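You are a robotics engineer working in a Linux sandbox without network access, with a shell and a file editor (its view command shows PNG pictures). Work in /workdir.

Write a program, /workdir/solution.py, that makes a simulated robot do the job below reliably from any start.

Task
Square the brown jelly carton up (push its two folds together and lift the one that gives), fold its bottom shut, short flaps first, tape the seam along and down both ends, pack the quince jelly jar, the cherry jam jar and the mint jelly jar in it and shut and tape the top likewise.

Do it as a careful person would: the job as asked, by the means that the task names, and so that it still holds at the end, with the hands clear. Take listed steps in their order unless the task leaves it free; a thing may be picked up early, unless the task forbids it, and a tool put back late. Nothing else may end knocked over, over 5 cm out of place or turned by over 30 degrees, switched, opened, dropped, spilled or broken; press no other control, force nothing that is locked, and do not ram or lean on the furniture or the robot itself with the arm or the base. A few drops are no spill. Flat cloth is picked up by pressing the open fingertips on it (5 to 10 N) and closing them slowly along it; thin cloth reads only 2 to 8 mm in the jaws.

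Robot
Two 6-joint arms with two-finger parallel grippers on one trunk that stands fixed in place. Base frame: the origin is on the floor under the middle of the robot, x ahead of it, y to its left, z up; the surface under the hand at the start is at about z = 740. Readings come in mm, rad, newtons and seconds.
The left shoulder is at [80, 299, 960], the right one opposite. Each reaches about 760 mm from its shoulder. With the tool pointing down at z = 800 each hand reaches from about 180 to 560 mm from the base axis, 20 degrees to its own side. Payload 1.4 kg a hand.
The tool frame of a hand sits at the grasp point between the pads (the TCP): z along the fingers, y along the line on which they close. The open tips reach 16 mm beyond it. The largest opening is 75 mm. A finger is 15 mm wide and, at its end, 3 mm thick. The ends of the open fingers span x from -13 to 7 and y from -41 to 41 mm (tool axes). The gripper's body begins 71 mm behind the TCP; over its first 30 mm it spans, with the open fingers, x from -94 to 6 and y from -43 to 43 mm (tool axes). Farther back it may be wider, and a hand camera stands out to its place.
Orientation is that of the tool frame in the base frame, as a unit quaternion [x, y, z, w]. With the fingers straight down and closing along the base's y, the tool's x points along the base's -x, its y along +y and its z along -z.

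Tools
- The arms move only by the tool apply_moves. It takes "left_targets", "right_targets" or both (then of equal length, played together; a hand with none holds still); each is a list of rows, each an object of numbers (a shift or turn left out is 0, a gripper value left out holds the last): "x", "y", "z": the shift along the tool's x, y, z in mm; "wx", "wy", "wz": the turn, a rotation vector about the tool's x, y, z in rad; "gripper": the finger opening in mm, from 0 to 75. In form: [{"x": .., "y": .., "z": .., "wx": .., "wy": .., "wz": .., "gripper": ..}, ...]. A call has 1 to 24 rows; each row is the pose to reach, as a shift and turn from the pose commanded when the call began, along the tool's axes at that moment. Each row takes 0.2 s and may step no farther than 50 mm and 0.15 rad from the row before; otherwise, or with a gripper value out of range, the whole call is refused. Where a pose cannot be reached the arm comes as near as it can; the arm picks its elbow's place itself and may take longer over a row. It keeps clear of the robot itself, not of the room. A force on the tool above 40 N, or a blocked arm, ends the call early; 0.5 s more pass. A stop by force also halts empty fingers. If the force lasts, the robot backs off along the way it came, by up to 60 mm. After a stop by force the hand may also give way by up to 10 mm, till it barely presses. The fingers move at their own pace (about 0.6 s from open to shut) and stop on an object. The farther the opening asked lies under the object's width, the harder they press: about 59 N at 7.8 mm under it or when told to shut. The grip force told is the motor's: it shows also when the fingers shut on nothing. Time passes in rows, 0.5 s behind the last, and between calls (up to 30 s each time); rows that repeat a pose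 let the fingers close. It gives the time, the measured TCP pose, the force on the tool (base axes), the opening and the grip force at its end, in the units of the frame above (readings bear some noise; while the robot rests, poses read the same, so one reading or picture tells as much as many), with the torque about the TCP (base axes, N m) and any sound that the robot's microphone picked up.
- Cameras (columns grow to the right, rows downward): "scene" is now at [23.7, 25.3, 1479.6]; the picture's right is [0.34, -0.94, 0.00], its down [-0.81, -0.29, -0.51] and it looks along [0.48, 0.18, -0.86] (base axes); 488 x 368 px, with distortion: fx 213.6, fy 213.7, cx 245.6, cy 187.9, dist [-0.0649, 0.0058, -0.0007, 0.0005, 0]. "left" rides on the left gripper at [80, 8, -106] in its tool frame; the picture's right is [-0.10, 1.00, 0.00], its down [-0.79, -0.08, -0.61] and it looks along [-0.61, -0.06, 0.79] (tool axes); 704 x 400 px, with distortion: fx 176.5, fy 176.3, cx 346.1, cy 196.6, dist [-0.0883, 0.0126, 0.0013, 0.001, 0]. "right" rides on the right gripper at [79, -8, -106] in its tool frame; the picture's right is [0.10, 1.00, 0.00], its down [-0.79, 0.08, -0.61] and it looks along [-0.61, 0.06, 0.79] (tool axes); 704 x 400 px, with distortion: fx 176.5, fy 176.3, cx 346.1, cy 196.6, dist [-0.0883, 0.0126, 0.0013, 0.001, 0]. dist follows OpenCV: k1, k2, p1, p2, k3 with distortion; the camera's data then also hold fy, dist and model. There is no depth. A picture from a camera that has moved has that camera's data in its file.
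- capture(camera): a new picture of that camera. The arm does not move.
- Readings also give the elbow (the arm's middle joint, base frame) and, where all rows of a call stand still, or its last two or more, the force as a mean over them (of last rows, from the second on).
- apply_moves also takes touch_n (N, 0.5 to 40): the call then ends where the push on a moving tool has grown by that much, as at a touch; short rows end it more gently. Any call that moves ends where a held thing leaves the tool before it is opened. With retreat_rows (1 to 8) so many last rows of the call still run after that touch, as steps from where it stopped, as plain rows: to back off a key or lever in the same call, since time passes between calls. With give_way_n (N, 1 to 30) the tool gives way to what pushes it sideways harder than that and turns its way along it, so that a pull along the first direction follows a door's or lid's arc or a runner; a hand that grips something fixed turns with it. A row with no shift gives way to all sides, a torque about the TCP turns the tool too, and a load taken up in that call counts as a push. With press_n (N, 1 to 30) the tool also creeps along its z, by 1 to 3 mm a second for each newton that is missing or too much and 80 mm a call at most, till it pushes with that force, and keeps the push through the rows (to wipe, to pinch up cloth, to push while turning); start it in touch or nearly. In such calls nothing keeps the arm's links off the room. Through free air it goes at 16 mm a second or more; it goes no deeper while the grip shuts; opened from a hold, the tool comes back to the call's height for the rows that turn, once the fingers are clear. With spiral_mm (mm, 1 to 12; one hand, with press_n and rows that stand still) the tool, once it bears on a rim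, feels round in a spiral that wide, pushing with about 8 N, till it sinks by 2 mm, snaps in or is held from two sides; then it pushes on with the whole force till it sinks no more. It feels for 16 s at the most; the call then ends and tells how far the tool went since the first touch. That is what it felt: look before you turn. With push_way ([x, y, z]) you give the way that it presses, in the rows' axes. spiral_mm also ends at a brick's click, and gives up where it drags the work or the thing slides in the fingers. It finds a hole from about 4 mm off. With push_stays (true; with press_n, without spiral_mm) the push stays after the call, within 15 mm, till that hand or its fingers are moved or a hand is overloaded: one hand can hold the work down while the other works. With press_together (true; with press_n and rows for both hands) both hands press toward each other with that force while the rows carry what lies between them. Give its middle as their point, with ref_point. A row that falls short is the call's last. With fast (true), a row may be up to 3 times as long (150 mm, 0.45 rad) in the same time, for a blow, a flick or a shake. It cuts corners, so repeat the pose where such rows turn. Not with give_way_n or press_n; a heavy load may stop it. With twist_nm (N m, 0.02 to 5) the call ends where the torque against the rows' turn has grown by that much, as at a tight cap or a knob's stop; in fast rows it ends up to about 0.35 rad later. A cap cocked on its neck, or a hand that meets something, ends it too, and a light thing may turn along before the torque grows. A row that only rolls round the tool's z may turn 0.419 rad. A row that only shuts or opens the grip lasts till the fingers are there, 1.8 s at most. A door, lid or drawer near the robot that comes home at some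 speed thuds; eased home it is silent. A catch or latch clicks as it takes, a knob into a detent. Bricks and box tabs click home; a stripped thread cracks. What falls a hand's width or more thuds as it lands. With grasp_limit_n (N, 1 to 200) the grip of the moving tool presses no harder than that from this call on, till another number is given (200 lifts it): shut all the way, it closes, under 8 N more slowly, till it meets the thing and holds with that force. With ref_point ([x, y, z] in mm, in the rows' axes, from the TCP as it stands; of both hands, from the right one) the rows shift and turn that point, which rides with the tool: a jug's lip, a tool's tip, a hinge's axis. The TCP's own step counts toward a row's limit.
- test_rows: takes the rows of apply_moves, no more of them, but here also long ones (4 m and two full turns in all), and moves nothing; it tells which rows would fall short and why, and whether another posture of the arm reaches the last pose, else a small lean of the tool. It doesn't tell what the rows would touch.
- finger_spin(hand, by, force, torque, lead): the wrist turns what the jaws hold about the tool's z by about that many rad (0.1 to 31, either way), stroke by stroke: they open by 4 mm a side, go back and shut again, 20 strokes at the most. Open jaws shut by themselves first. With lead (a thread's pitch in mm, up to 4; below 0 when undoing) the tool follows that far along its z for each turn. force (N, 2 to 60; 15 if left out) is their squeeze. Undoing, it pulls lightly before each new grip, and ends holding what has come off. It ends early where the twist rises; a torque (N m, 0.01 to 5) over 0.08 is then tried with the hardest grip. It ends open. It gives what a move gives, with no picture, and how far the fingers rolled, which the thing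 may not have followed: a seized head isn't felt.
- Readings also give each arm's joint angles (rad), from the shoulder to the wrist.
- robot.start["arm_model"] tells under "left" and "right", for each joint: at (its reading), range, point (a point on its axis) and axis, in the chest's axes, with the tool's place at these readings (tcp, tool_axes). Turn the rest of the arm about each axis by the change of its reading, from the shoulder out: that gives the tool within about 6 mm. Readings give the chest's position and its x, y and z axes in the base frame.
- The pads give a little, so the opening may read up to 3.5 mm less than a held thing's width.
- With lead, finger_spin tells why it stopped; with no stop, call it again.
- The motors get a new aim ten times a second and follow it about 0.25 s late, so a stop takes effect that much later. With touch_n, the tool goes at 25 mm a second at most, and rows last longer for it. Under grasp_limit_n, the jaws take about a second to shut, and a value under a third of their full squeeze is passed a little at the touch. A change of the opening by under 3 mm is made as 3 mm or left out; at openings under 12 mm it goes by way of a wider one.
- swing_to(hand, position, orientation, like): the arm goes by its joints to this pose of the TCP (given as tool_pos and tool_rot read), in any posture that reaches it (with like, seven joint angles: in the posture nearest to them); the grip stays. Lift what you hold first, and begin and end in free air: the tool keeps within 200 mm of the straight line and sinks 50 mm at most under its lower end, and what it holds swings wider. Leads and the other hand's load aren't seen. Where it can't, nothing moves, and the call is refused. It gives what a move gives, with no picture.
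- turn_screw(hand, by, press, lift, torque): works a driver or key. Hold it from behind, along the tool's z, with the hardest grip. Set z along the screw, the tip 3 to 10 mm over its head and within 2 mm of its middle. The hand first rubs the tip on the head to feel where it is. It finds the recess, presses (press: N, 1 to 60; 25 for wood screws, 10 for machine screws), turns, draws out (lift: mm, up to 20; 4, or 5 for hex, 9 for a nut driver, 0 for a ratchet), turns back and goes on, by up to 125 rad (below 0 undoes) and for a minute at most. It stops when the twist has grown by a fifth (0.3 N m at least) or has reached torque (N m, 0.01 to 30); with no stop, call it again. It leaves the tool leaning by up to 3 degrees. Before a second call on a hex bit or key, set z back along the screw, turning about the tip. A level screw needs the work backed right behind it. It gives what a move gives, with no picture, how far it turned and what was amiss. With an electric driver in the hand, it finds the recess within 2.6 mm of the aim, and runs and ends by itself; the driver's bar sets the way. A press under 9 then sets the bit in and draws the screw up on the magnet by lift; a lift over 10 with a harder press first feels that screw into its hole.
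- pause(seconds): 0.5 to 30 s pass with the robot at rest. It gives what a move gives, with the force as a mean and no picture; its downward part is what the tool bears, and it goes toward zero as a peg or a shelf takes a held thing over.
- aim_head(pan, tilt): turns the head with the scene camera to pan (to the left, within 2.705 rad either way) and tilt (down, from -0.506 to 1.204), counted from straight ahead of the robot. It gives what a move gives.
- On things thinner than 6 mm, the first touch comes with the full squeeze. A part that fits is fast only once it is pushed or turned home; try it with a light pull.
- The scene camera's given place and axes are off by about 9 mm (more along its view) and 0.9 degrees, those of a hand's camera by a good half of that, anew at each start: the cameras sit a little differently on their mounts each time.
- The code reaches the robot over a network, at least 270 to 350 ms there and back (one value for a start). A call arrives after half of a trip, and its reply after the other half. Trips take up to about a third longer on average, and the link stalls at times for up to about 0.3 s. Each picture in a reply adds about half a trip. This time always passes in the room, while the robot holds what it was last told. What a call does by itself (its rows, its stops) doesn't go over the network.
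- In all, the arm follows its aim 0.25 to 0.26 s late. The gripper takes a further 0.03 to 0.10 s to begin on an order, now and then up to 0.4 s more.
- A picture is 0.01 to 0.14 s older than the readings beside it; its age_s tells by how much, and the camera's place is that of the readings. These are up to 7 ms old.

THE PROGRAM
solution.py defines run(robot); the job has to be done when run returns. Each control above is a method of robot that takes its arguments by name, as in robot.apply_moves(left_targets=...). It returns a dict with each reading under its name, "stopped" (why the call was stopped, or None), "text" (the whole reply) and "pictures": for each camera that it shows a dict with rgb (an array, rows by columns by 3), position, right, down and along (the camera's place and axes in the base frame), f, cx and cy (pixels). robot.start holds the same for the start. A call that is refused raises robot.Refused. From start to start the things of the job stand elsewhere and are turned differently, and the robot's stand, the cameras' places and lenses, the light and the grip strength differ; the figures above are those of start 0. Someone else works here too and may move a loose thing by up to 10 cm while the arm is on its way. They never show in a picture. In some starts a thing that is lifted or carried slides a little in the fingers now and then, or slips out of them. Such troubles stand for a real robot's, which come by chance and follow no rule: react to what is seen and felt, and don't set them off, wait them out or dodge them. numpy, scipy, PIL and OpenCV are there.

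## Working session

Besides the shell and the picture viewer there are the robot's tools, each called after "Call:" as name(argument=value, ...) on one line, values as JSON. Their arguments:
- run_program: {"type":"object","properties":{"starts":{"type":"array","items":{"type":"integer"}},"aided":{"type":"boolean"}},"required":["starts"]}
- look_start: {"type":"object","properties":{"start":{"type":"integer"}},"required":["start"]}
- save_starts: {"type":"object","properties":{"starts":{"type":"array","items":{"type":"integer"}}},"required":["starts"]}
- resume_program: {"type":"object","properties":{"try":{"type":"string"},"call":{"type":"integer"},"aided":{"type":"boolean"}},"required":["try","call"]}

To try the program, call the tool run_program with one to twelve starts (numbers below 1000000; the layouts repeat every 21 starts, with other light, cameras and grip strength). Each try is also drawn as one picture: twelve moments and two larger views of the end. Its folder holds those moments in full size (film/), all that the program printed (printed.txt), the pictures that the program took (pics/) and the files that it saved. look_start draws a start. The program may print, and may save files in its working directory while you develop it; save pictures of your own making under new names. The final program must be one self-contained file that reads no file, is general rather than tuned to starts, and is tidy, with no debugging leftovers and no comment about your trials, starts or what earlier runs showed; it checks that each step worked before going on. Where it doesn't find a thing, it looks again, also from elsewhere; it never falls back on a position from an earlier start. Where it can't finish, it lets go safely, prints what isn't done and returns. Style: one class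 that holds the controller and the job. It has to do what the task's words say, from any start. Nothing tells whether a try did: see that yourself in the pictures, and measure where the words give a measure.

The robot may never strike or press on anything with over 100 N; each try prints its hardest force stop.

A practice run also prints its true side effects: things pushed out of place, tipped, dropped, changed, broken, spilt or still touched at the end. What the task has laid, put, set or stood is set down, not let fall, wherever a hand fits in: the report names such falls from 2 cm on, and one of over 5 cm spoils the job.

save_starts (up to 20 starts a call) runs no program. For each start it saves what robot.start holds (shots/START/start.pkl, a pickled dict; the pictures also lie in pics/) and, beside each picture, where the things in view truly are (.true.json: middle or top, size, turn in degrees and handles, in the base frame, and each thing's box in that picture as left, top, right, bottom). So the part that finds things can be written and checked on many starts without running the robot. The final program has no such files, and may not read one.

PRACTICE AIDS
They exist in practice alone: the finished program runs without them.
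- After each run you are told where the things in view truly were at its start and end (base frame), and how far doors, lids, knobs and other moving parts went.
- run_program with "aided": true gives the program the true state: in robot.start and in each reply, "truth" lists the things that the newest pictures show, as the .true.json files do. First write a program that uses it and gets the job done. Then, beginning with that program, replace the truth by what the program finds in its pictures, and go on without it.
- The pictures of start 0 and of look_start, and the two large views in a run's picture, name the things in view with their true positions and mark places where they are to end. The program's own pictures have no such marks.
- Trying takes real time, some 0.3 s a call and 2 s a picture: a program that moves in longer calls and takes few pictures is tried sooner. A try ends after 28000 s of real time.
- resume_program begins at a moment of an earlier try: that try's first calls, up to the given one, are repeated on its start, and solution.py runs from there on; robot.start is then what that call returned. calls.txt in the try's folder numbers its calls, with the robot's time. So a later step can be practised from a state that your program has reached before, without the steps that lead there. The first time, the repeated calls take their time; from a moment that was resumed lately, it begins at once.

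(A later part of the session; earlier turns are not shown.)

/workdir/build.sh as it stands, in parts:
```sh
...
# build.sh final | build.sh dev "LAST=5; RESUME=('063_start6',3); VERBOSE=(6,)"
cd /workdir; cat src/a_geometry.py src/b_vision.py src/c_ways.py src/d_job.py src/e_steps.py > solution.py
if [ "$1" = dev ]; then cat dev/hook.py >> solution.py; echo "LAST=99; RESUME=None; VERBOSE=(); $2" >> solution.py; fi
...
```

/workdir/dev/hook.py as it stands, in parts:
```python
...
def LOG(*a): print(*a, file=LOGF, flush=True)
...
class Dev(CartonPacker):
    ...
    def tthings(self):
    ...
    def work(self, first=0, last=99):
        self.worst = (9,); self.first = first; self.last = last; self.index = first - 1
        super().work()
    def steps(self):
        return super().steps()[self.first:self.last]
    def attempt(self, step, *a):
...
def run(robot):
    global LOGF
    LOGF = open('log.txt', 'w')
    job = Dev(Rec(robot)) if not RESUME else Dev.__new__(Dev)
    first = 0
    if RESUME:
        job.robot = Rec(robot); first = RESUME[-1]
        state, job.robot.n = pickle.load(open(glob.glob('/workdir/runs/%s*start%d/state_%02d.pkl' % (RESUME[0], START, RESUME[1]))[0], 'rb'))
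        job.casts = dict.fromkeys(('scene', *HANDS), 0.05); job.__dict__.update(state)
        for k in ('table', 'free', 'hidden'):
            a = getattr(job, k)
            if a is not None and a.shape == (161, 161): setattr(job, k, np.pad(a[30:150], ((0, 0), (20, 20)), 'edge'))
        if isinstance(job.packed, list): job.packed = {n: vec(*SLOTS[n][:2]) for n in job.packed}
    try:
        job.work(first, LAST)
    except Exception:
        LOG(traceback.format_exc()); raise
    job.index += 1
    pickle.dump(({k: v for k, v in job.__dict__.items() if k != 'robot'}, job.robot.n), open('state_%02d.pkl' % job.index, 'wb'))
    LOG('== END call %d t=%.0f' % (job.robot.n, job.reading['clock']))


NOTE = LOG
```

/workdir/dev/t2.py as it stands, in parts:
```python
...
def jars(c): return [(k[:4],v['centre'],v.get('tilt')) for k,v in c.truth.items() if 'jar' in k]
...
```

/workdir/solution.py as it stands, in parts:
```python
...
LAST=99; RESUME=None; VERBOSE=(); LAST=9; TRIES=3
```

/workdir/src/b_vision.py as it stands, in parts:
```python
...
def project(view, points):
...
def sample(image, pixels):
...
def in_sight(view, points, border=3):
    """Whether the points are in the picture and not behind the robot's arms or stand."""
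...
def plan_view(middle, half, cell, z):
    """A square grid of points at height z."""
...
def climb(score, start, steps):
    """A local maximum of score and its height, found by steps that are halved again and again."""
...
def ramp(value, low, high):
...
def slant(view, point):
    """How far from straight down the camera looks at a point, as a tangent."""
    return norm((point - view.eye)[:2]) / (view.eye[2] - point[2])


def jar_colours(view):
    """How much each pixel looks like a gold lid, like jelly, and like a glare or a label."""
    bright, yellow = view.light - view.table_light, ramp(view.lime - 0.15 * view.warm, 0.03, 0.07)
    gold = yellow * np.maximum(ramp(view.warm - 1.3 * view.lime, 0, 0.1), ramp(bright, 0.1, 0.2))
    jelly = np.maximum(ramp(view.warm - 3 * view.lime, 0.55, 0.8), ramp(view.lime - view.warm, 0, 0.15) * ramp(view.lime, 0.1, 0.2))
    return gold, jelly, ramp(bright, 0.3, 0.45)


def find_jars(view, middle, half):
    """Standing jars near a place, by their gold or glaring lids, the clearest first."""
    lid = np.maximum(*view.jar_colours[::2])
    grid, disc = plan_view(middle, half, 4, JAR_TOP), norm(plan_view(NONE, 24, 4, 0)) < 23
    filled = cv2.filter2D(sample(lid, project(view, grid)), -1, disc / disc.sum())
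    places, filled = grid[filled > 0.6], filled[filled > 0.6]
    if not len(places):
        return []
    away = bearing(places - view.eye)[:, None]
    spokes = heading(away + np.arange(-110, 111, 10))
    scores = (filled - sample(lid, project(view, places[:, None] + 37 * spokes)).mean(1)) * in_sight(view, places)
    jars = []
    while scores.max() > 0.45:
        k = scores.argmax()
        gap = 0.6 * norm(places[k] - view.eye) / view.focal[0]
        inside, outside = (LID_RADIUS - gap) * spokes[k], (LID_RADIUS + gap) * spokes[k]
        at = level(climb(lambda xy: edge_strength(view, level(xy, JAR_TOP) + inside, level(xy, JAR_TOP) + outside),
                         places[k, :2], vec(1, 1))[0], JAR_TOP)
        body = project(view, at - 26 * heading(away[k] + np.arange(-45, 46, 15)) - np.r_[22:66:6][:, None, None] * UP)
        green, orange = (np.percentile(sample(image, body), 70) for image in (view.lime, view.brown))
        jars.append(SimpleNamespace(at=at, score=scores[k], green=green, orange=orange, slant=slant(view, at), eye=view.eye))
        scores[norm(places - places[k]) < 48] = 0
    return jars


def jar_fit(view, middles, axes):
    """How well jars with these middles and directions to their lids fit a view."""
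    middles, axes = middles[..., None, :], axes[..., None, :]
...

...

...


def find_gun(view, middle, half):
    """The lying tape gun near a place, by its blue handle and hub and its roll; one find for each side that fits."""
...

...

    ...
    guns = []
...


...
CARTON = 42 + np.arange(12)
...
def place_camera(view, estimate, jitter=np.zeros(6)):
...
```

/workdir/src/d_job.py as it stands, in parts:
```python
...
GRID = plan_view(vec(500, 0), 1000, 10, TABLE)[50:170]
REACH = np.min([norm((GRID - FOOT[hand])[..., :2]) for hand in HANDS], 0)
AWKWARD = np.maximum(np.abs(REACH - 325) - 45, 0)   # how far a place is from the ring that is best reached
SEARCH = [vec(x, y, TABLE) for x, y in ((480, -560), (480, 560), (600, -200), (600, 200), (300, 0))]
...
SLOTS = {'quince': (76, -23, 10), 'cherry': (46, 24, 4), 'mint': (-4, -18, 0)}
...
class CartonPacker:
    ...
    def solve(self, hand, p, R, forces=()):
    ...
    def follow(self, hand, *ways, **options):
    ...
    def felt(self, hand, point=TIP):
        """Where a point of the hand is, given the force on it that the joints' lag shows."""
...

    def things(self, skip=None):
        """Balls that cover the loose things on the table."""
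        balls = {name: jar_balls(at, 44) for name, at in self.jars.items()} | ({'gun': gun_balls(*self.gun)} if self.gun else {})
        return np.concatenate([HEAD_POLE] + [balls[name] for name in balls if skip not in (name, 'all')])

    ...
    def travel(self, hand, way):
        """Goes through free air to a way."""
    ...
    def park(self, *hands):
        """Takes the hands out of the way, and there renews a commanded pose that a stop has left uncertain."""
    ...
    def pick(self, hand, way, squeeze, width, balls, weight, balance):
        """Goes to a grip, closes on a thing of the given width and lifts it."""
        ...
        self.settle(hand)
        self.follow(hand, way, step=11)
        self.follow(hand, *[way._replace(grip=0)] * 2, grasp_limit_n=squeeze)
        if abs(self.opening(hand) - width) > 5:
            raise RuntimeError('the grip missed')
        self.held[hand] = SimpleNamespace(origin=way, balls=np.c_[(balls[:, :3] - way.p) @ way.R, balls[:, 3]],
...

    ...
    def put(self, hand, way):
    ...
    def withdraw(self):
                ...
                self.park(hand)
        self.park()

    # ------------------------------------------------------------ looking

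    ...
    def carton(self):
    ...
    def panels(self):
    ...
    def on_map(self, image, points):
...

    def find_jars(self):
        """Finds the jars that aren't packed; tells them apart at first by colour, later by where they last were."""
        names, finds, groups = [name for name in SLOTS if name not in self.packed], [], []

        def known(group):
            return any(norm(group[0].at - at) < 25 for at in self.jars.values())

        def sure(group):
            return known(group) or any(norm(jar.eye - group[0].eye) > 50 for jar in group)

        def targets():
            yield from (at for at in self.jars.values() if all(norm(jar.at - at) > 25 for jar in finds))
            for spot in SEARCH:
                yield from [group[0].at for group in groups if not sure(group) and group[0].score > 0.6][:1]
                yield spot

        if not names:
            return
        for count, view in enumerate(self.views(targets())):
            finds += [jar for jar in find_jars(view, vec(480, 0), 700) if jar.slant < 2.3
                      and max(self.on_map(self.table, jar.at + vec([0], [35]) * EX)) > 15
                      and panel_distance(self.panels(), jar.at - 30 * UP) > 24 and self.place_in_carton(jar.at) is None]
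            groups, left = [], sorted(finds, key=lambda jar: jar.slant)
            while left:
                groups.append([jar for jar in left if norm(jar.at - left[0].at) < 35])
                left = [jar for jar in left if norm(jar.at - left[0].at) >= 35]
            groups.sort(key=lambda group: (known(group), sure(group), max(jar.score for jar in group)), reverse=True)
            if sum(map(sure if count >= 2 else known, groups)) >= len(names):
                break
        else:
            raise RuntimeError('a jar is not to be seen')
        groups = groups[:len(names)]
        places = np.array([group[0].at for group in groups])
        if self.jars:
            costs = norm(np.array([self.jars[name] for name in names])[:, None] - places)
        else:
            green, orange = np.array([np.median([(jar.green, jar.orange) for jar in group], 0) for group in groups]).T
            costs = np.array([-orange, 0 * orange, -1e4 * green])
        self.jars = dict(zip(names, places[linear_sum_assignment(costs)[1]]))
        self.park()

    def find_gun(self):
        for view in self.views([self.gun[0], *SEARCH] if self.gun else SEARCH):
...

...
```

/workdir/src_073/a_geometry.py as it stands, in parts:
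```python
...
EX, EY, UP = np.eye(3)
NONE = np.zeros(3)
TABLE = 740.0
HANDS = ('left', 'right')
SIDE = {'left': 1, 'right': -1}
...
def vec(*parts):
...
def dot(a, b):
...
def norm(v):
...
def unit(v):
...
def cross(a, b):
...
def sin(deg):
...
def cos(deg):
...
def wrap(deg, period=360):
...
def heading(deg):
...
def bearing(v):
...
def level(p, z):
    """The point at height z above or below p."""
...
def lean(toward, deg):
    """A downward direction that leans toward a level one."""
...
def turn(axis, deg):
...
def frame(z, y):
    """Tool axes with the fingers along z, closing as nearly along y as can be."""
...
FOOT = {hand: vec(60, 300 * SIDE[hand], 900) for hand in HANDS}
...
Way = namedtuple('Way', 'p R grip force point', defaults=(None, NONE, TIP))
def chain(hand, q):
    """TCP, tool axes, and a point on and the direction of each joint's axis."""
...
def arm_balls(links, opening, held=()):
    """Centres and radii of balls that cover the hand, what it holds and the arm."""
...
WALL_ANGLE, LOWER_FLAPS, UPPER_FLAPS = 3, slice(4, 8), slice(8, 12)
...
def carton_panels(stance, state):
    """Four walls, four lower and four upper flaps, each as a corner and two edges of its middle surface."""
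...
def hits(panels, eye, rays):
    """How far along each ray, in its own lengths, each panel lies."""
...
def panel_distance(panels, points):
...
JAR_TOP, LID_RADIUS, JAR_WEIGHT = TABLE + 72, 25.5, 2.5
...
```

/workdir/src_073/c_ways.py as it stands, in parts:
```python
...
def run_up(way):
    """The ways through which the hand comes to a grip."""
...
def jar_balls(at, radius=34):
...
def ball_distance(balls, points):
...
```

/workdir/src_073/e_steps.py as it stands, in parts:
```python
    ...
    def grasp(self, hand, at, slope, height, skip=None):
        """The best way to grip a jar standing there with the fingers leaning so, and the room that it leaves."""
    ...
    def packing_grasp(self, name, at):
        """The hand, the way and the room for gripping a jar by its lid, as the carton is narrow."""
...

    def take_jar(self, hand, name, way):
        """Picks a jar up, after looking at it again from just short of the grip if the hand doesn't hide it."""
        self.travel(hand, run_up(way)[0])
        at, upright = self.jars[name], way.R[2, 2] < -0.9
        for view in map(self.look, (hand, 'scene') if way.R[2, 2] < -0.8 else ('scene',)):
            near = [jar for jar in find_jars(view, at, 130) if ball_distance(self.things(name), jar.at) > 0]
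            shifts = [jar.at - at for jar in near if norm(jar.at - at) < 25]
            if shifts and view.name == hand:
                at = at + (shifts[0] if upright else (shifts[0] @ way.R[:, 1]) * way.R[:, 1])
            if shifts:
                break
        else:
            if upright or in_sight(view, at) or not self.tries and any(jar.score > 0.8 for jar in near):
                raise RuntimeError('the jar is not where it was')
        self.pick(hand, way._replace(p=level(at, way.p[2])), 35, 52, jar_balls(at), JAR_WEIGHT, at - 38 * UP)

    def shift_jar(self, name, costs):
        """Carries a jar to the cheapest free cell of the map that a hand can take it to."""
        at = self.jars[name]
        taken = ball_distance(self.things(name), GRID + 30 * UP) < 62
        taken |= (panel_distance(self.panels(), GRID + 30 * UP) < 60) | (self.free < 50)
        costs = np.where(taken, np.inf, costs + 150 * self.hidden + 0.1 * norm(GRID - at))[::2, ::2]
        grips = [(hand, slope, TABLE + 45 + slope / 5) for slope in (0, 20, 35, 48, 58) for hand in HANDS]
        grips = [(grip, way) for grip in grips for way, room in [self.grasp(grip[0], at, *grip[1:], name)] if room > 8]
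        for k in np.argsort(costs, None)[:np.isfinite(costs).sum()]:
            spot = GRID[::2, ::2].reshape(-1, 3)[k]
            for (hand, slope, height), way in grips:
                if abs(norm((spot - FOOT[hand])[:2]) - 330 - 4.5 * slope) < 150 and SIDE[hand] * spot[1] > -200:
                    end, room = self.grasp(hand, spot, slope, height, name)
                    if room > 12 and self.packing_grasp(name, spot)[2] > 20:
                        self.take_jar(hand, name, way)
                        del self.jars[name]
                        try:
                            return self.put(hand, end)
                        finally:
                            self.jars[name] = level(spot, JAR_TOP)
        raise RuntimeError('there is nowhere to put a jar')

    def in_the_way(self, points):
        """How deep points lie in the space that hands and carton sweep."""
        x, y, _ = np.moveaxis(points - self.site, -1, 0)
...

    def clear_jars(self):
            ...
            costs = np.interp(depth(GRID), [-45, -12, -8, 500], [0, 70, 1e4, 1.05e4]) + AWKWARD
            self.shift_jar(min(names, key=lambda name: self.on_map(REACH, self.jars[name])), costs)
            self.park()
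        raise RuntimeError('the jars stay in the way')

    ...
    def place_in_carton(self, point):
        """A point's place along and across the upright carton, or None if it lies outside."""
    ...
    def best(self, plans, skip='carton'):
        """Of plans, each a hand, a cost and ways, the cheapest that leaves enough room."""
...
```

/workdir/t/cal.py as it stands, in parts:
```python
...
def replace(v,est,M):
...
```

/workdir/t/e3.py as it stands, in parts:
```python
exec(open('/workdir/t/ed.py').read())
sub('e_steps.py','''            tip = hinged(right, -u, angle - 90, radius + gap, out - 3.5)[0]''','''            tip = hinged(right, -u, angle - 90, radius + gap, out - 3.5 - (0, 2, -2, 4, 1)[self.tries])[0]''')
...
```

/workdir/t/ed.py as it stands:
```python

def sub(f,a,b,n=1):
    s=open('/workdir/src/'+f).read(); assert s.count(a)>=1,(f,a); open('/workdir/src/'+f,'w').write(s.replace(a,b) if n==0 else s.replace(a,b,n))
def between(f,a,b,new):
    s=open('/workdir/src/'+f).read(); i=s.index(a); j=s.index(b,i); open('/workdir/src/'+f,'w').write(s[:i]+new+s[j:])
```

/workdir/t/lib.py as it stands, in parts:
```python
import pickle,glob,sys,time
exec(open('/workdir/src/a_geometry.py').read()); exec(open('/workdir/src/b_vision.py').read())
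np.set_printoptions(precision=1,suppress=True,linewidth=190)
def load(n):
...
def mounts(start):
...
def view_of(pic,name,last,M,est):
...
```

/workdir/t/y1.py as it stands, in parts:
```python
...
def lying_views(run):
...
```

View /workdir/tmp/m.png

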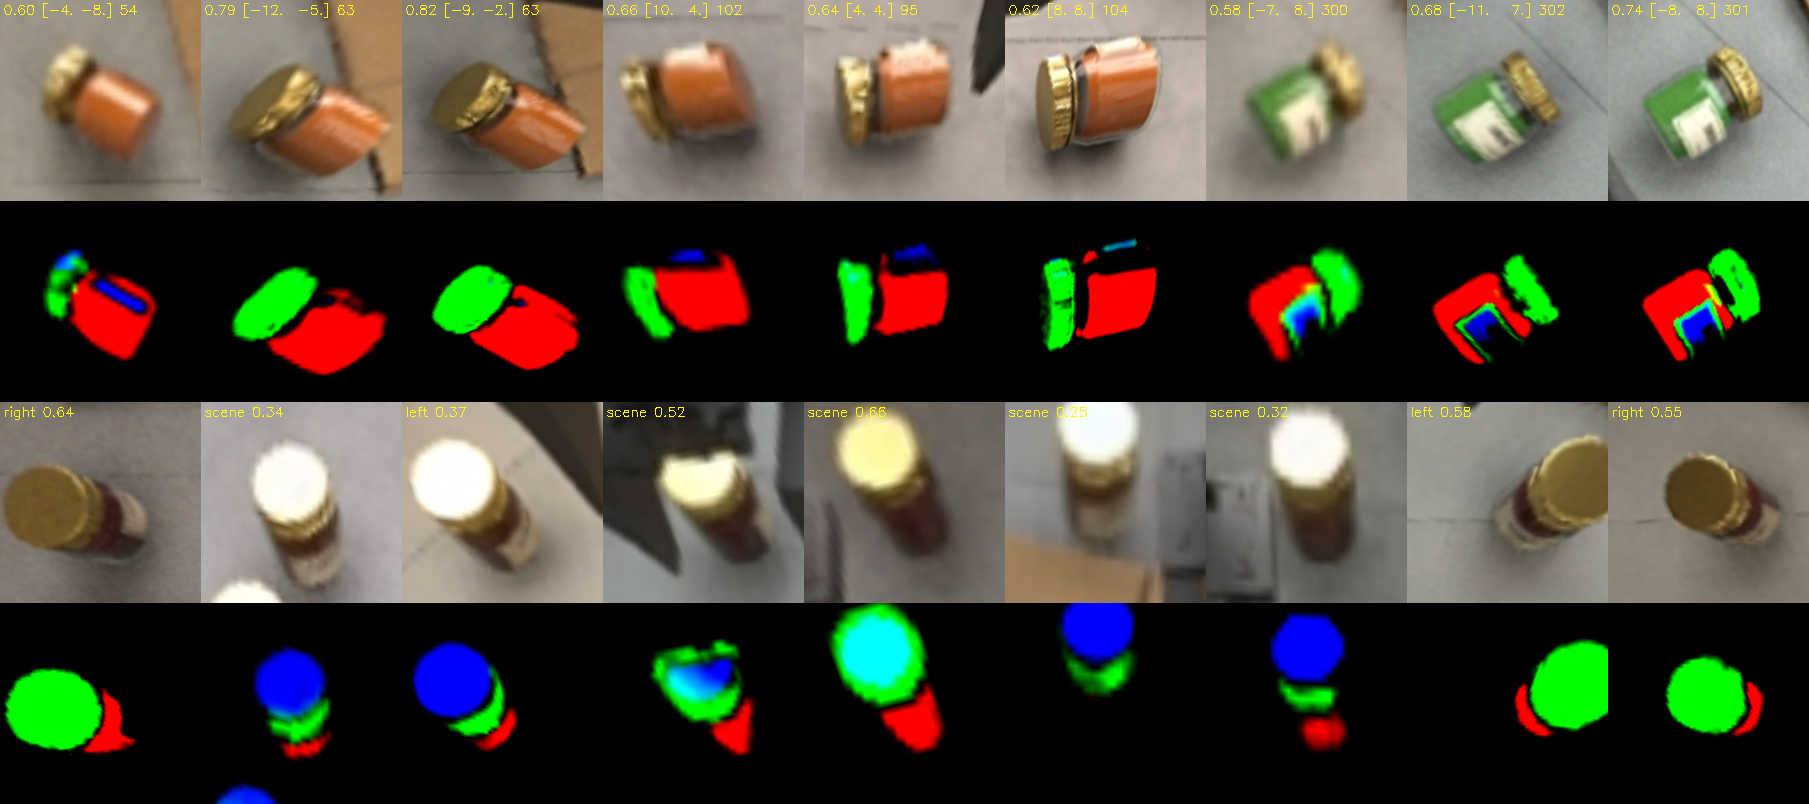

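```bash
cd /workdir && cat > tmp/e.py <<'E'
exec(open('/workdir/t/ed.py').read())
between('b_vision.py','    jelly = np.maximum(ramp(view.warm - 3','def find_jars','''    red, green = view.warm - 3 * view.lime - 0.4 * np.minimum(bright, 0), np.minimum(view.lime - view.warm, view.lime - 0.1)
    return gold, np.maximum(ramp(red, 0.55, 0.8), ramp(green, 0, 0.12)), ramp(bright, 0.3, 0.45)


''')
between('b_vision.py','def jar_fit(','def find_gun(view','''def lying_jar_fit(view, middles, axes):
    """How well jars with these middles and directions to their lids fit a view: lid, body, and nothing around."""
    middles, axes = middles[..., None, :], axes[..., None, :]
    to_eye = unit(view.eye - middles)
    side, facing = unit(cross(axes, to_eye)), np.sign(dot(axes, to_eye))[..., None]
    angles = np.arange(15, 180, 30)[:, None]
    near_half = cos(angles) * side + sin(angles) * cross(side, axes)
    gold, jelly, glare = view.jar_colours

    def mean(image, rings, spokes=near_half):
        points = np.concatenate([middles + along * axes + radius * spokes for along, radius in rings], -2)
        return sample(image, project(view, points)).mean(-1)

    lid = mean(np.maximum(gold, 0.7 * glare), [(27, 25), (33, 25), (36, 24 * (facing < 0))])
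    body = mean(np.maximum(jelly, 0.7 * glare), product(range(-29, 12, 10), [25]))
    coloured = np.max(view.jar_colours, 0)
    ends = mean(coloured, [(42, -26 * facing), (-41, 26 * facing)])
    return (lid + body - ends - mean(coloured, product((-25, -5, 15, 30), (-32, 32)), side)) / 2


def find_lying_jar(views, panels, places):
    """The lying jar that fits the views best near one of the places, and how far their directions to it differ."""
    shown = np.array([in_sight(view, places, 10) & (slant(view, places) < 1.4)
                      & (hits(panels, view.eye, places - view.eye).min(1) > 1) for view in views])
    patches = places[:, None] + 15 * heading(np.arange(0, 360, 45))
    coloured = [sample(np.max(view.jar_colours[:2], 0), project(view, patches)).mean(1) for view in views]
    likely = np.argsort(-(coloured * shown).sum(0) / np.maximum(shown.sum(0), 1))[:150]
    axes = heading(np.arange(0, 360, 20))
    fits = np.array([lying_jar_fit(view, places[likely, None], axes) for view in views])
    weights = shown[:, likely, None]
    means = (fits * weights).sum(0) / (weights.sum(0) + 0.5)
    k, turned = np.unravel_index(means.argmax(), means.shape)
    place, views = places[likely[k]], [view for view, shows in zip(views, shown[:, likely[k]]) if shows]
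    if not views:
        return SimpleNamespace(score=0, spread=0)
    pose, score = climb(lambda pose: np.mean([lying_jar_fit(view, level(pose, place[2]), heading(pose[2])) for view in views]),
                        np.r_[place[:2], bearing(axes[turned])], vec(3, 3, 5))
    rays = unit(place - [view.eye for view in views])
    return SimpleNamespace(at=level(pose, place[2]), axis=heading(pose[2]), score=score, spread=norm(rays[:, None] - rays).max())


''')
sub('b_vision.py',"return norm((point - view.eye)[:2]) / (view.eye[2] - point[2])","return norm((point - view.eye)[..., :2]) / (view.eye[2] - point[..., 2])")
E
python3 tmp/e.py; cat > t/y4.py <<'E'
exec(open('/workdir/t/y1.py').read().split("if __name__")[0])
P=plan_view(vec(500,0),700,10,767).reshape(-1,3); P=P[(P[:,0]>190)&(P[:,0]<800)]
for run in ('073_start39','073_start41','077_start11'):
    st=pickle.load(open('runs/'+run+'/state_04.pkl','rb'))[0]; pan=carton_panels('lying',st['estimate'][CARTON]); V=[]
    for m,v,J in lying_views(run):
        V.append(v); t=time.time(); f=find_lying_jar(V,pan,P); print(run,m,v.name,'%.2f %.2f'%(f.score,f.spread),f.at-J['centre'],round(bearing(f.axis)),'%.1fs'%(time.time()-t))
        if len(V)>4: break
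for d in sorted(glob.glob('runs/073_start*')):
    run=d.split('/')[1]; D=load(run); M=mounts(D[0][2]); out=[]
    for k in (3,12,13):
        try: st,n=pickle.load(open(d+'/state_%02d.pkl'%k,'rb'))
        except Exception: continue
        M.update(st['mounts']); V=[]
        for m in (range(55,n) if k==3 else range(n,n+25)):
            name,kw,r=D[m]
            if 'left_tool_pos' in r: last=r
            if name=='capture' and m>56 and (k==3 or m>n):
                v=view_of(r['pictures'][kw['camera']],kw['camera'],last,M,st['estimate'])
                if v.name!='scene': v.q=np.delete(last[v.name+'_joint angles'],2); place_camera(v,st['estimate'])
                V.append(v)
        V=V[-3:] if k==3 else V[:3]
        f=find_lying_jar(V,carton_panels(st['stance'],st['estimate'][CARTON]),P); out.append('%.2f %.2f %s'%(f.score,f.spread,f.at[:2].round()))
    print(run,out)
E
python3 t/y4.py
```

```text
073_start39 124 scene 0.61 0.00 [-7.4 -6.2  0. ] 64 0.2s
073_start39 126 left 0.69 0.83 [-11.9  -4.8   0. ] 61 0.3s
073_start39 128 right 0.69 0.83 [-11.9  -4.8   0. ] 61 0.4s
073_start39 131 left 0.69 0.83 [-11.9  -4.8   0. ] 61 0.5s
073_start39 132 scene 0.65 0.83 [-10.4  -5.5   0. ] 59 0.6s
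073_start41 114 scene 0.68 0.00 [7.  2.6 0. ] 106 0.2s
073_start41 116 left 0.66 0.59 [8.1 4.5 0. ] 98 0.4s
073_start41 118 right 0.66 0.59 [8.1 4.5 0. ] 98 0.4s
073_start41 121 left 0.63 0.70 [7.4 5.2 0. ] 99 0.6s
073_start41 122 scene 0.64 0.70 [8.1 3.4 0. ] 98 0.7s
077_start11 79 scene 0.59 0.00 [-7.2  8.2  0. ] -59 0.2s
077_start11 81 left 0.59 0.00 [-7.2  8.2  0. ] -59 0.2s
077_start11 83 right 0.61 0.85 [-7.2  8.2  0. ] -60 0.4s
077_start11 86 right 0.61 0.85 [-6.9  9.4  0. ] -62 0.6s
077_start11 87 scene 0.61 0.85 [-8.   8.2  0. ] -61 0.7s
073_start21 ['0.56 0.00 [ 482. -102.]', '0.53 0.00 [240. 550.]', '0.49 0.00 [ 347. -519.]']
073_start27 ['0.59 0.00 [520. 246.]', '0.46 0.00 [ 250. -580.]', '0.30 0.47 [ 343. -620.]']
073_start28 ['0.68 0.00 [512. 286.]']
073_start29 ['0.48 0.00 [ 590. -290.]', '0.50 0.00 [ 300. -670.]', '0.45 0.00 [ 290. -702.]']
073_start35 ['0.60 0.00 [588. 201.]', '0.45 0.00 [ 268. -561.]', '0.47 0.48 [340. 533.]']
073_start36 ['0.49 0.00 [ 261. -340.]', '0.44 0.00 [251. 480.]', '0.40 0.00 [ 260. -523.]']
073_start38 ['0.58 0.00 [689. 178.]', '0.39 0.00 [ 290. -590.]', '0.44 0.00 [ 290. -601.]']
073_start39 ['0.62 0.00 [633. 178.]']
073_start40 ['0.60 0.00 [ 301. -151.]', '0.52 0.00 [ 261. -523.]', '0.53 0.00 [ 262. -521.]']
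073_start41 ['0.69 0.00 [573. 258.]']
073_start45 ['0.45 0.19 [ 442. -472.]']
073_start54 ['0.55 0.00 [753. 250.]', '0.45 0.00 [ 280. -562.]', '0.45 0.00 [ 277. -562.]']
```

```bash
cd /workdir && cat t/dry.py | head -60; cat > t/y5.py <<'E'
exec(open('/workdir/t/lib.py').read()); exec(open('/workdir/src/c_ways.py').read())
def ok(h,ways):
    p=np.array([w.p for w in ways]); R=np.array([w.R for w in ways]); q,m=solve(h,p,R)
    c,r=arm_balls(chain(h,q),75); cl=np.minimum((c[...,2]-r-TABLE).min(),(np.hypot(np.maximum(c[...,0]-140,0),np.maximum(c[...,2]-900,0))-r)[...,:-4].min())
    return min(100*m.min(),2*cl+10)
for y in (0,150,300,450,560):
    row=[]
    for x in (240,330,420,510,600,680):
        n=0
        for yaw in range(0,360,15):
            a=heading(yaw); at=vec(x,y,767); best=-99
            for h,s,w in product(HANDS,(25,32,40,48),(1,-1)):
                g=Way(at+12*a,frame(lean(-a,s),w*cross(UP,a)),75); r=ok(h,[g,*run_up(g)])
                if r>max(best,0):
                    for by in range(0,360,30):
                        R=turn(UP,by)@turn(cross(a,UP),90); e=Way(level(at,TABLE+47),R@g.R,75); best=max(best,min(r,ok(h,[e,*run_up(e)])))
            n+=best>0
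        row.append(n)
    print(y,row)
E
python3 t/y5.py
```

```text
import os,sys,pickle,json
os.chdir('/workdir/tmp')
ALL=''.join(open('/workdir/src/%s.py'%f).read() for f in 'a_geometry b_vision c_ways d_job e_steps'.split()); open('all.py','w').write(ALL); exec(compile(ALL,'/workdir/tmp/all.py','exec'))
exec(compile(open('/workdir/dev/hook.py').read(),'hook','exec')); VERBOSE=(); LOGF=sys.stdout
class Fake:
    Refused=ValueError
    def __init__(s,k):
        s.start=pickle.load(open('/workdir/shots/%d/start.pkl'%min(k,19),'rb')); s.r={k:v for k,v in s.start.items() if k!='pictures'}; s.r['text']=''; s.r['stopped']=None; s.n=0; s.truth=[]
    def apply_moves(s,**kw):
        s.n+=1; s.r=dict(s.r); J=s.job
        for h in HANDS:
            rows=kw.get(h+'_targets')
            if not rows: continue
            a=np.array([[0]*6]+[[r[k] for k in('x','y','z','wx','wy','wz')] for r in rows]); R=rodrigues(a[:,3:])
            assert norm(np.diff(a[:,:3],axis=0)).max()<50 and angle_between(R[1:],R[:-1]).max()<.15
            q=J.command[h].copy()
            for _ in range(3): q=J.command[h]+torques(h,q,J.loads(h)+[(J.goal[h].point,-J.goal[h].force)])/STIFFNESS
            s.r[h+'_joint angles']=np.insert(q,2,0)
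            for r in rows:
                if 'gripper' in r: s.r[h+'_grip_width']=max(r['gripper'],{35:52,200:22}.get(kw.get('grasp_limit_n'),0) if J.picking else 0)
        s.r['clock']+=0.2*len(a)+0.7; return s.r
    def pause(s,seconds): return s.r
    def swing_to(s,**k): return s.r
    def aim_head(s,**k): return s.r
LOW=np.full(GRID.shape[:2]+(30,),2000.)
class Dry(Dev):
    picking=False; record=True
    def look(s,name): return SimpleNamespace(name=name)
    def fit(s,v,stance,state): return 1,stance,state
    def gun_shift(s): return NONE
    def locate(s): s.guesses=[]
    def count_as_packed(s,name,views):
        if name in s.jars: return False
        s.packed[name]=0; return True
    def confirm(s): pass
    def find_jars(s): pass
    def find_gun(s): pass
    def read_flaps(s,flaps,a,b): return np.full(len(flaps),90)
    def pick(s,hand,way,*a):
        s.picking=True; Dev.pick(s,hand,way,*a); s.picking=False
    def note(s,hand,q):
        c,r=s.balls(hand,q,s.opening(hand))
        if s.index in RECORD:
            for p,rr in zip(c,r):
                if p[2]-rr<840:
                    dd=np.maximum(norm((GRID-p)[...,:2])-27,0); LOW[...,s.index]=np.minimum(LOW[...,s.index],np.where(dd<rr,p[2]-np.sqrt(np.maximum(rr*rr-dd*dd,0)),2000))
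        if s.index in RECORD:
            g=(ball_distance(s.things(),c)-r).min()
            if g<s.near[0]: s.near=(g,hand,chain(hand,q)[0])
    def aim(s,hand,q,forces=()):
        s.note(hand,q); return Dev.aim(s,hand,q,forces)
    def attempt(s,step,*a):
        s.near=(99,); s.index+=1; name=CartonPacker.steps(s)[s.index][0]; t=s.reading['clock']; c=time.process_time()
        if step.__name__ in('find_flat_carton','calibrate','survey'): s.park(); return
        r=CartonPacker.attempt(s,s.logged(step),*a)
        if s.index==3: print('stand',s.gun_stand and (s.gun_stand[0],bearing(s.gun_stand[1][:,0]).round()))
        if s.near[0]<5 or not QUIET: print('== %d %s %.0fs cpu %.1f'%(s.index,name,s.reading['clock']-t,time.process_time()-c),s.near if s.near[0]<15 else '')
        return r
RECORD=(7,8,9,11,15); QUIET=False
def dry(k,flat,jars,gun,site=(0,0),table=None,free=None,first=0,last=99):
0 [np.int64(15), np.int64(21), np.int64(19), np.int64(15), np.int64(5), np.int64(0)]
150 [np.int64(15), np.int64(22), np.int64(17), np.int64(13), np.int64(5), np.int64(0)]
300 [np.int64(2), np.int64(23), np.int64(17), np.int64(13), np.int64(11), np.int64(3)]
450 [np.int64(15), np.int64(21), np.int64(16), np.int64(13), np.int64(5), np.int64(0)]
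560 [np.int64(11), np.int64(17), np.int64(14), np.int64(11), np.int64(4), np.int64(0)]
```

```bash
cd /workdir && cat > tmp/e.py <<'E'
exec(open('/workdir/t/ed.py').read())
sub('b_vision.py','''    """The lying jar that fits the views best near one of the places, and how far their directions to it differ."""''','''    """The lying jar that fits the views best near one of the places, if any does."""''')
between('b_vision.py','    if not views:\n','def find_gun(view','''    if means.max() < 0.2:
        return None
    pose, score = climb(lambda pose: np.mean([lying_jar_fit(view, level(pose, place[2]), heading(pose[2])) for view in views]),
                        np.r_[place[:2], bearing(axes[turned])], vec(3, 3, 5))
    jar = SimpleNamespace(at=level(pose, place[2]), axis=heading(pose[2]), eyes=[view.eye for view in views])
    return jar if score > 0.45 else None


def from_two_sides(point, eyes):
    """Whether the eyes look at a point from directions that differ enough to tell a standing jar from a lying one."""
    rays = unit(point - np.array(eyes))
    return norm(rays[:, None] - rays).max() > 0.35


''')
between('d_job.py','    def find_jars(self):','    def find_gun(self):','''    def find_jars(self):
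        """Finds the jars that aren't packed; tells them apart at first by colour, later by where they last were."""
        names, views, finds, groups = [name for name in SLOTS if name not in self.packed], [], [], []
        fallen = None

        def known(group):
            return any(norm(group[0].at - at) < 25 for at in self.jars.values())

        def sure(group):
            return known(group) or from_two_sides(group[0].at, [jar.eye for jar in group])

        def missing():
            return [name for name, at in self.jars.items() if all(norm(jar.at - at) > 25 for jar in finds)]

        def targets():
            for spot in [self.jars[name] for name in missing()] + SEARCH:
                yield from [fallen.at] if fallen else [group[0].at for group in groups if not sure(group)][:1]
                yield spot

        if not names:
            return
        for view in self.views(targets()):
            views.append(view)
            finds += [jar for jar in find_jars(view, vec(480, 0), 700) if jar.slant < 2.3
                      and max(self.on_map(self.table, jar.at + vec([0], [35]) * EX)) > 15
                      and panel_distance(self.panels(), jar.at - 30 * UP) > 24 and self.place_in_carton(jar.at) is None]
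            groups, left = [], sorted(finds, key=lambda jar: jar.slant)
            while left:
                groups.append([jar for jar in left if norm(jar.at - left[0].at) < 35])
                left = [jar for jar in left if norm(jar.at - left[0].at) >= 35]
            groups.sort(key=lambda group: (known(group), sure(group), max(jar.score for jar in group)), reverse=True)
            fallen = missing() and len(views) >= 3 and self.find_fallen_jar(views, missing())
            if fallen and len(views) >= 6 and from_two_sides(fallen.at, fallen.eyes):
                self.right_jar(min(missing(), key=lambda name: norm(self.jars[name] - fallen.at)), fallen)
                return self.find_jars()
            if not fallen and sum(map(sure if len(views) >= 3 else known, groups)) >= len(names):
                break
        else:
            raise RuntimeError('a jar is not to be seen')
        groups = groups[:len(names)]
        places = np.array([group[0].at for group in groups])
        if self.jars:
            costs = norm(np.array([self.jars[name] for name in names])[:, None] - places)
        else:
            green, orange = np.array([np.median([(jar.green, jar.orange) for jar in group], 0) for group in groups]).T
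            costs = np.array([-orange, 0 * orange, -1e4 * green])
        self.jars = dict(zip(names, places[linear_sum_assignment(costs)[1]]))
        self.park()

    def find_fallen_jar(self, views, missing):
        places = GRID[(self.table > 0) & (REACH < 720)] + 27 * UP
        places[:, 2] += 9 * (panel_distance(self.panels(), places) < 26) * (self.carton[WALL_ANGLE] < 5)
        return find_lying_jar(views, self.panels(), places[ball_distance(self.things(*missing), places) > 10])

''')
sub('d_job.py','''    def things(self, skip=None):''','''    def things(self, *skip):''')
sub('d_job.py','''for name in balls if skip not in (name, 'all')])''','''for name in balls if not {name, 'all'} & set(skip)])''')
sub('d_job.py','''        self.follow(hand, way, step=11)
''','''        self.follow(hand, way, step=11)
        if norm(self.felt(hand, NONE) - way.p) > 18:
            raise RuntimeError('something blocks the fingers')
''')
between('e_steps.py','    def take_jar(self','    def in_the_way','''    def take_jar(self, hand, name, way):
        """Picks a jar up, after looking at it again from just short of the grip if the hand doesn't hide it."""
        at, upright = self.jars[name], way.R[2, 2] < -0.95
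        self.travel(hand, run_up(way)[0])
        if upright:
            self.follow(hand, run_up(way)[1], step=15)
        for view in map(self.look, (hand, 'scene') if way.R[2, 2] < -0.8 else ('scene',)):
            near = [jar for jar in find_jars(view, at, 130) if ball_distance(self.things(name), jar.at) > 0]
            shifts = [jar.at - at for jar in near if norm(jar.at - at) < 25]
            if shifts and view.name == hand:
                at = at + (shifts[0] if way.R[2, 2] < -0.9 else (shifts[0] @ way.R[:, 1]) * way.R[:, 1])
            if shifts:
                break
        else:
            if upright or in_sight(view, at) or not self.tries and any(jar.score > 0.8 for jar in near):
                raise RuntimeError('the jar is not where it was')
        self.pick(hand, way._replace(p=level(at, way.p[2])), 35, 52, jar_balls(at), JAR_WEIGHT, at - 38 * UP)

    def put_jar(self, hand, name, way):
        del self.jars[name]
        try:
            self.put(hand, way)
        finally:
            self.jars[name] = level(way.p, JAR_TOP)
        self.park()

    def free_spots(self, name, costs):
        """The cells of the map where a jar has room, the cheapest first."""
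        taken = ball_distance(self.things(name), GRID + 30 * UP) < 62
        taken |= (panel_distance(self.panels(), GRID + 30 * UP) < 60) | (self.free < 50)
        costs = np.where(taken, np.inf, costs + 150 * self.hidden + 0.1 * norm(GRID - self.jars[name]))[::2, ::2]
        return GRID[::2, ::2].reshape(-1, 3)[np.argsort(costs, None)[:np.isfinite(costs).sum()]]

    def shift_jar(self, name, costs):
        """Carries a jar to the cheapest free cell of the map that a hand can take it to."""
        grips = [(hand, slope, TABLE + 45 + slope / 5) for slope in (0, 20, 35, 48, 58) for hand in HANDS]
        grips = [(grip, way) for grip in grips
                 for way, room in [self.grasp(grip[0], self.jars[name], *grip[1:], name)] if room > 8]
        for spot, ((hand, slope, height), way) in product(self.free_spots(name, costs), grips):
            if abs(norm((spot - FOOT[hand])[:2]) - 330 - 4.5 * slope) < 150 and SIDE[hand] * spot[1] > -200:
                end, room = self.grasp(hand, spot, slope, height, name)
                if room > 12 and self.packing_grasp(name, spot)[2] > 20:
                    self.take_jar(hand, name, way)
                    return self.put_jar(hand, name, end)
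        raise RuntimeError('there is nowhere to put a jar')

    def right_jar(self, name, jar):
        """Stands a fallen jar up; if no hand can, first lays it down elsewhere with its lid toward the robot."""
        self.jars[name], across, plans = level(jar.at, JAR_TOP), cross(UP, jar.axis), []
        self.park()
        grips = [Way(jar.at + 12 * jar.axis, frame(lean(-jar.axis, slope), way_round * across), 75)
                 for slope in range(-48, 57, 8) for way_round in (1, -1)]
        spots = self.free_spots(name, AWKWARD + 0.3 * norm(GRID - jar.at))[:200:25]
        for hand in HANDS:
            reached = [grip for grip in grips if self.room(hand, [[grip, *run_up(grip)]], name) > 0]
            for grip, spot, yaw, rise in product(reached, spots, range(0, 360, 30), (0, 90)):
                R = turn(UP, yaw - bearing(jar.axis)) @ turn(across, -rise)
                end = Way(level(spot, TABLE + 26 + rise / 10) + R @ (grip.p - jar.at), R @ grip.R, 75)
                cost = norm(spot - jar.at) / 20 + (0 if rise else 100 + abs(wrap(yaw - bearing(FOOT[hand] - spot))))
                plans.append((hand, cost, [grip, end, *run_up(grip), *run_up(end)]))
        hand, (grip, end, *_) = self.best(plans, name)
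        self.travel(hand, run_up(grip)[0])
        self.pick(hand, grip, 35, 52, np.c_[jar.at + vec([-14], [14]) * jar.axis, [34, 34]], JAR_WEIGHT, jar.at)
        self.put_jar(hand, name, end)

''')
sub('e_steps.py','''self.jars[name])), costs)
            self.park()
''','''self.jars[name])), costs)
''')
sub('e_steps.py','''< 130))
            self.park()
''','''< 130))
''')
s=open('/workdir/dev/hook.py').read()
s=s.replace("    def find_gun(self):","""    def find_fallen_jar(self, views, missing):
        f = super().find_fallen_jar(views, missing)
        if f: LOG('  #%d fallen' % self.robot.n, len(views), missing, f.at, '%.0f' % bearing(f.axis), len(f.eyes), '|', self.tthings())
        return f
    def find_gun(self):""")
s=s.replace("        super().work()\n","        for words, *step in self.steps():\n            trouble = self.attempt(*step)\n            if trouble: print('Not done', words, trouble); break\n")
s=s.replace("        job.work(first, LAST)","        job.worst = (9,)\n        if PRE: exec(PRE)\n        job.work(first, LAST)")
s=s.replace("NOTE = LOG","NOTE = LOG; PRE = ''")
open('/workdir/dev/hook.py','w').write(s)
E
python3 tmp/e.py; ./build.sh dev "LAST=5; RESUME=('073',4); PRE='''
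import pickle
f=open(glob.glob('/workdir/runs/073*start%d/calls.pkl'%START)[0],'rb')
job.reading=robot.start; job.pictures={}; job.rest(); job.robot.n={39:121,41:113}[START]
job.jars.update({39:dict(mint=vec(240,-500,812),cherry=vec(340,500,812),quince=vec(440,540,812)),41:dict(mint=vec(240,-520,812),quince=vec(340,520,812))}[START])
'''"; sed -n 119,124p runs/073_start39/calls.txt; sed -n 108,115p runs/073_start41/calls.txt
```

```text
2195 solution.py
119 215.8 s apply_moves
120 218.4 s apply_moves
121 219.4 s swing_to
122 220.4 s apply_moves
123 221.4 s swing_to
124 221.7 s capture
108 185.6 s apply_moves
109 187.0 s apply_moves
110 188.7 s apply_moves
111 190.1 s apply_moves
112 192.3 s apply_moves
113 193.3 s swing_to
114 193.6 s capture
115 195.2 s pause
```

Call:
resume_program(try="073_start39", call=123, aided=true)

```text
start 39: the program ran to its end; ended at 292 s after 43 calls; force stops 0; side effects: none; picture: runs/078_start39/film.png
truly, at the start (base frame, mm): brown jelly carton middle [450.0, -38.0, 742.0], turned -75.0 degrees; quince jelly jar middle [640.0, 177.0, 776.0], turned -172.0 degrees; brown jelly carton inside top [407.0, -49.0, 818.0], turned -75.0 degrees; cherry jam jar middle [465.0, 223.0, 776.0], turned 2.0 degrees; mint jelly jar middle [316.0, -172.0, 776.0], turned 143.0 degrees; brown jelly carton front bottom flap middle [364.0, -60.0, 742.0], turned to 0.0 degrees (shut 90.0, open 0.0); brown jelly carton left bottom flap middle [359.0, -25.0, 748.0], turned to 0.0 degrees (shut 90.0, open 0.0); brown jelly carton back bottom flap middle [402.0, -205.0, 751.0], turned to 0.0 degrees (shut 90.0, open 0.0); brown jelly carton left wall middle [441.0, -4.0, 748.0], turned to 2.0 degrees (shut 90.0,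 open 0.0); brown jelly carton back wall middle [488.0, -183.0, 751.0], turned to 178.0 degrees (shut 90.0, open 0.0); brown jelly carton left top flap middle [524.0, 17.0, 748.0], turned to 0.0 degrees (shut 90.0, open 0.0); brown jelly carton front top flap middle [536.0, -16.0, 742.0], turned to 0.0 degrees (shut 90.0, open 0.0); brown jelly carton back top flap middle [574.0, -161.0, 751.0], turned to 0.0 degrees (shut 90.0, open 0.0)
truly, at the end (base frame, mm): quince jelly jar middle [347.0, 125.0, 776.0], turned 111.0 degrees; brown jelly carton inside top [407.0, -49.0, 819.0], turned -75.0 degrees; cherry jam jar middle [358.0, 501.0, 776.0], turned 9.0 degrees; mint jelly jar middle [240.0, -499.0, 776.0], turned 68.0 degrees; brown jelly carton left bottom flap middle [359.0, -25.0, 748.0], turned to 0.5 degrees (shut 90.0, open 0.0); brown jelly carton left wall middle [441.0, -4.0, 748.0], turned to 2.0 degrees (shut 90.0, open 0.0); brown jelly carton front bottom flap middle [364.0, -60.0, 742.0], turned to -0.2 degrees (shut 90.0, open 0.0); brown jelly carton left top flap middle [524.0, 17.0, 748.0], turned to 0.0 degrees (shut 90.0, open 0.0); brown jelly carton front top flap middle [536.0, -16.0, 742.0], turned to 0.0 degrees (shut 90.0, open 0.0); brown jelly carton back bottom flap middle [402.0, -205.0, 751.0], turned to 0.0 degrees (shut 90.0, open 0.0); brown jelly carton back wall middle [488.0, -183.0, 751.0], turned to 178.0 degrees (shut 90.0, open 0.0); blue tape gun middle [539.0, -506.0, 769.0], turned 10.0 degrees; brown jelly carton back top flap middle [574.0, -161.0, 751.0], turned to 0.0 degrees (shut 90.0, open 0.0)
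truly, parts that move: brown jelly carton front bottom flap turns from 90 (shut) to 0 (open) degrees: 0 at the start, -0.2 to 0 on the way, -0.2 at the end; brown jelly carton left bottom flap turns from 90 (shut) to 0 (open) degrees: 0 at the start, 0 to 0.5 on the way, 0.5 at the end; brown jelly carton back bottom flap turns from 90 (shut) to 0 (open) degrees: 0 at the start, 0 to 0 on the way, 0 at the end; brown jelly carton left wall turns from 90 (shut) to 0 (open) degrees: 2 at the start, 2 to 2 on the way, 2 at the end; brown jelly carton back wall turns from 90 (shut) to 0 (open) degrees: 178 at the start, 178 to 178 on the way, 178 at the end; brown jelly carton left top flap turns from 90 (shut) to 0 (open) degrees: 0 at the start, 0 to 0 on the way, 0 at the end; brown jelly carton front top flap turns from 90 (shut) to 0 (open) degrees: 0 at the start, 0 to 0 on the way, 0 at the end; brown jelly carton back top flap turns from 90 (shut) to 0 (open) degrees: 0 at the start, 0 to 0 on the way, 0 at the end
Not done make room a pose was out of reach
```

```bash
cd /workdir; cut -c1-330 runs/078_start39/log.txt
```

```text
== 4 make room call 121 t=221 cpu=1
  #125 measure scene 0.98 lying [ 461.8 -111.4  -74.7    2. ] | true [ 468.8 -110.2  746.5] -75.3 open 2 tilt 1 
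  #129 fallen 3 ['quince'] [336.2 110.8 767. ] 60 2 | quin[347 114 767]t90 cher[358 501 776] mint[ 240 -499  776] blue[ 539 -506  769]y10
  #132 fallen 4 ['quince'] [337.  110.4 767. ] 61 3 | quin[347 114 767]t90 cher[358 501 776] mint[ 240 -499  776] blue[ 539 -506  769]y10
  #133 fallen 5 ['quince'] [337.  110.4 767. ] 61 4 | quin[347 114 767]t90 cher[358 501 776] mint[ 240 -499  776] blue[ 539 -506  769]y10
  #137 fallen 6 ['quince'] [337. 107. 767.] 59 5 | quin[347 114 767]t90 cher[358 501 776] mint[ 240 -499  776] blue[ 539 -506  769]y10
  #139 pick left [343.2 117.3 767. ] z [-0.27, -0.45, -0.85] | quin[347 114 767]t90 cher[358 501 776] mint[ 240 -499  776] blue[ 539 -506  769]y10
    width 53.1
  #145 release left [340. 120. 787.] width 53.1
   !! #149 apply_moves None ["left hand out of reach, approached as far as the arm can: row 3 (row 3: the arm would meet the robot's body; short by 24.0 mm and 0.0 rad)"]
TROUBLE #149 a pose was out of reach ['slide:1531', 'take_stock:1352', 'find_jars:2112', 'find_jars:1318', 'right_jar:1434', 'put_jar:1392', 'put:1096', 'follow:963', 'move:960', 'play:2135', 'play:944']
   !! #152 apply_moves None ["left hand out of reach, approached as far as the arm can: row 2 (row 2: the arm would meet the robot's body; short by 21.0 mm and 0.0 rad)"]
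WITHDRAW FAILED a pose was out of reach
   !! #155 apply_moves None ["left hand out of reach, approached as far as the arm can: row 2 (row 2: the arm would meet the robot's body; short by 19.0 mm and 0.0 rad)"]
WITHDRAW FAILED a pose was out of reach
   !! #158 apply_moves None ["left hand out of reach, approached as far as the arm can: row 2 (row 2: the arm would meet the robot's body; short by 18.0 mm and 0.0 rad)"]
WITHDRAW FAILED a pose was out of reach
   !! #161 apply_moves None ["left hand out of reach, approached as far as the arm can: row 2 (row 2: the arm would meet the robot's body; short by 20.0 mm and 0.0 rad)"]
WITHDRAW FAILED a pose was out of reach
   !! #164 apply_moves None ["left hand out of reach, approached as far as the arm can: row 2 (row 2: the arm would meet the robot's body; short by 18.0 mm and 0.0 rad)"]
WITHDRAW FAILED a pose was out of reach
== END call 164 t=292
```

```bash
cd /workdir && cat > t/b1.py <<'E'
exec(open('/workdir/t/lib.py').read())
import re
for d in sorted(glob.glob('runs/0[5-9]*_start*')):
    try:
        if "robot's body" not in open(d+'/log.txt').read(): continue
    except Exception: continue
    D=load(d.split('/')[1]); k=0
    for n,(name,kw,r) in enumerate(D):
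        m=re.search(r"(left|right) hand out of reach.*robot's body; short by ([\d.]+)",r.get('text',''))
        if m and k<2:
            k+=1; h=m.group(1); q=np.delete(r[h+'_joint angles'],2); p,R,pts,ax=chain(h,q); np.set_printoptions(precision=2)
            print(d,n,h,m.group(2),'q',q,'p',p.round(),'z',R[:,2],'x',R[:,0],'\n   elbow',pts[2].round(),'knuckle',pts[3].round(),'wrist',pts[4].round(),'cam',(p+R@[80,0,-106]).round(),'body',(p+R@[-94,0,-100]).round())
E
python3 t/b1.py; ls runs/078_start39/film | tr '\n' ' '
```

```text
runs/072_start24 202 right 4.0 q [1.33 1.33 0.66 0.11 1.57 0.07] p [224. 390. 818.] z [ 0.2   0.84 -0.51] x [-0.18 -0.47 -0.86] 
   elbow [ 125.  -31. 1022.] knuckle [184. 210. 977.] wrist [199. 272. 940.] cam [188. 263. 802.] body [222. 351. 949.]
runs/078_start39 28 left 24.0 q [1.07 0.33 2.23 0.55 2.6  1.65] p [310.  93. 843.] z [ 0.76  0.4  -0.51] x [-0.39 -0.35 -0.85] 
   elbow [ 110.  208. 1210.] knuckle [ 200.   45. 1040.] wrist [201.  43. 966.] cam [198.  24. 829.] body [271.  87. 974.]
runs/078_start39 31 left 21.0 q [1.07 0.33 2.23 0.55 2.6  1.66] p [309.  92. 843.] z [ 0.76  0.39 -0.51] x [-0.4  -0.35 -0.85] 
   elbow [ 110.  208. 1210.] knuckle [ 199.   45. 1040.] wrist [200.  42. 966.] cam [197.  23. 829.] body [270.  86. 974.]
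00_0s.png 01_19s.png 02_36s.png 03_56s.png 04_76s.png 05_93s.png 06_126s.png 07_151s.png 08_180s.png 09_215s.png 10_250s.png 11_292s.png 
```

```bash
cd /workdir && cat > t/b2.py <<'E'
exec(open('/workdir/t/lib.py').read())
G=[]
for d in sorted(glob.glob('runs/07[23]_start*')):
    for name,kw,r in load(d.split('/')[1]):
        if 'left_tool_pos' in r:
            for h in HANDS:
                c,rad=arm_balls(chain(h,np.delete(r[h+'_joint angles'],2)),r[h+'_grip_width'])
                G.append(np.hypot(np.maximum(c[:,0]-140,0),np.maximum(c[:,2]-900,0))-rad)
G=np.array(G); print(np.sort(G,0)[[0,10,100]].round())
E
python3 t/b2.py; grep -n "base" src/d_job.py
```

```text
[[ 13.  30.  13.  41.  23.  45.  16.  39.  14.  24.  16.  -1.  20.  32.  44.  52.  34.  23.  15.   0.]
 [ 54.  55.  41.  53.  50.  54.  49.  53.  27.  41.  50.  20.  37.  49. 100.  90.  60.  45.  27.   0.]
 [101.  87.  88.  80.  76.  80.  77.  81.  56.  74.  66.  41.  74.  92. 127. 156. 129.  86.  39.   0.]]
177:        base = np.hypot(np.maximum(x - 140, 0), np.maximum(z - 900, 0)) - radii
179:        return np.min([gaps.min(-1), base[..., :-4].min(-1), own.min((-1, -2))], 0)
```

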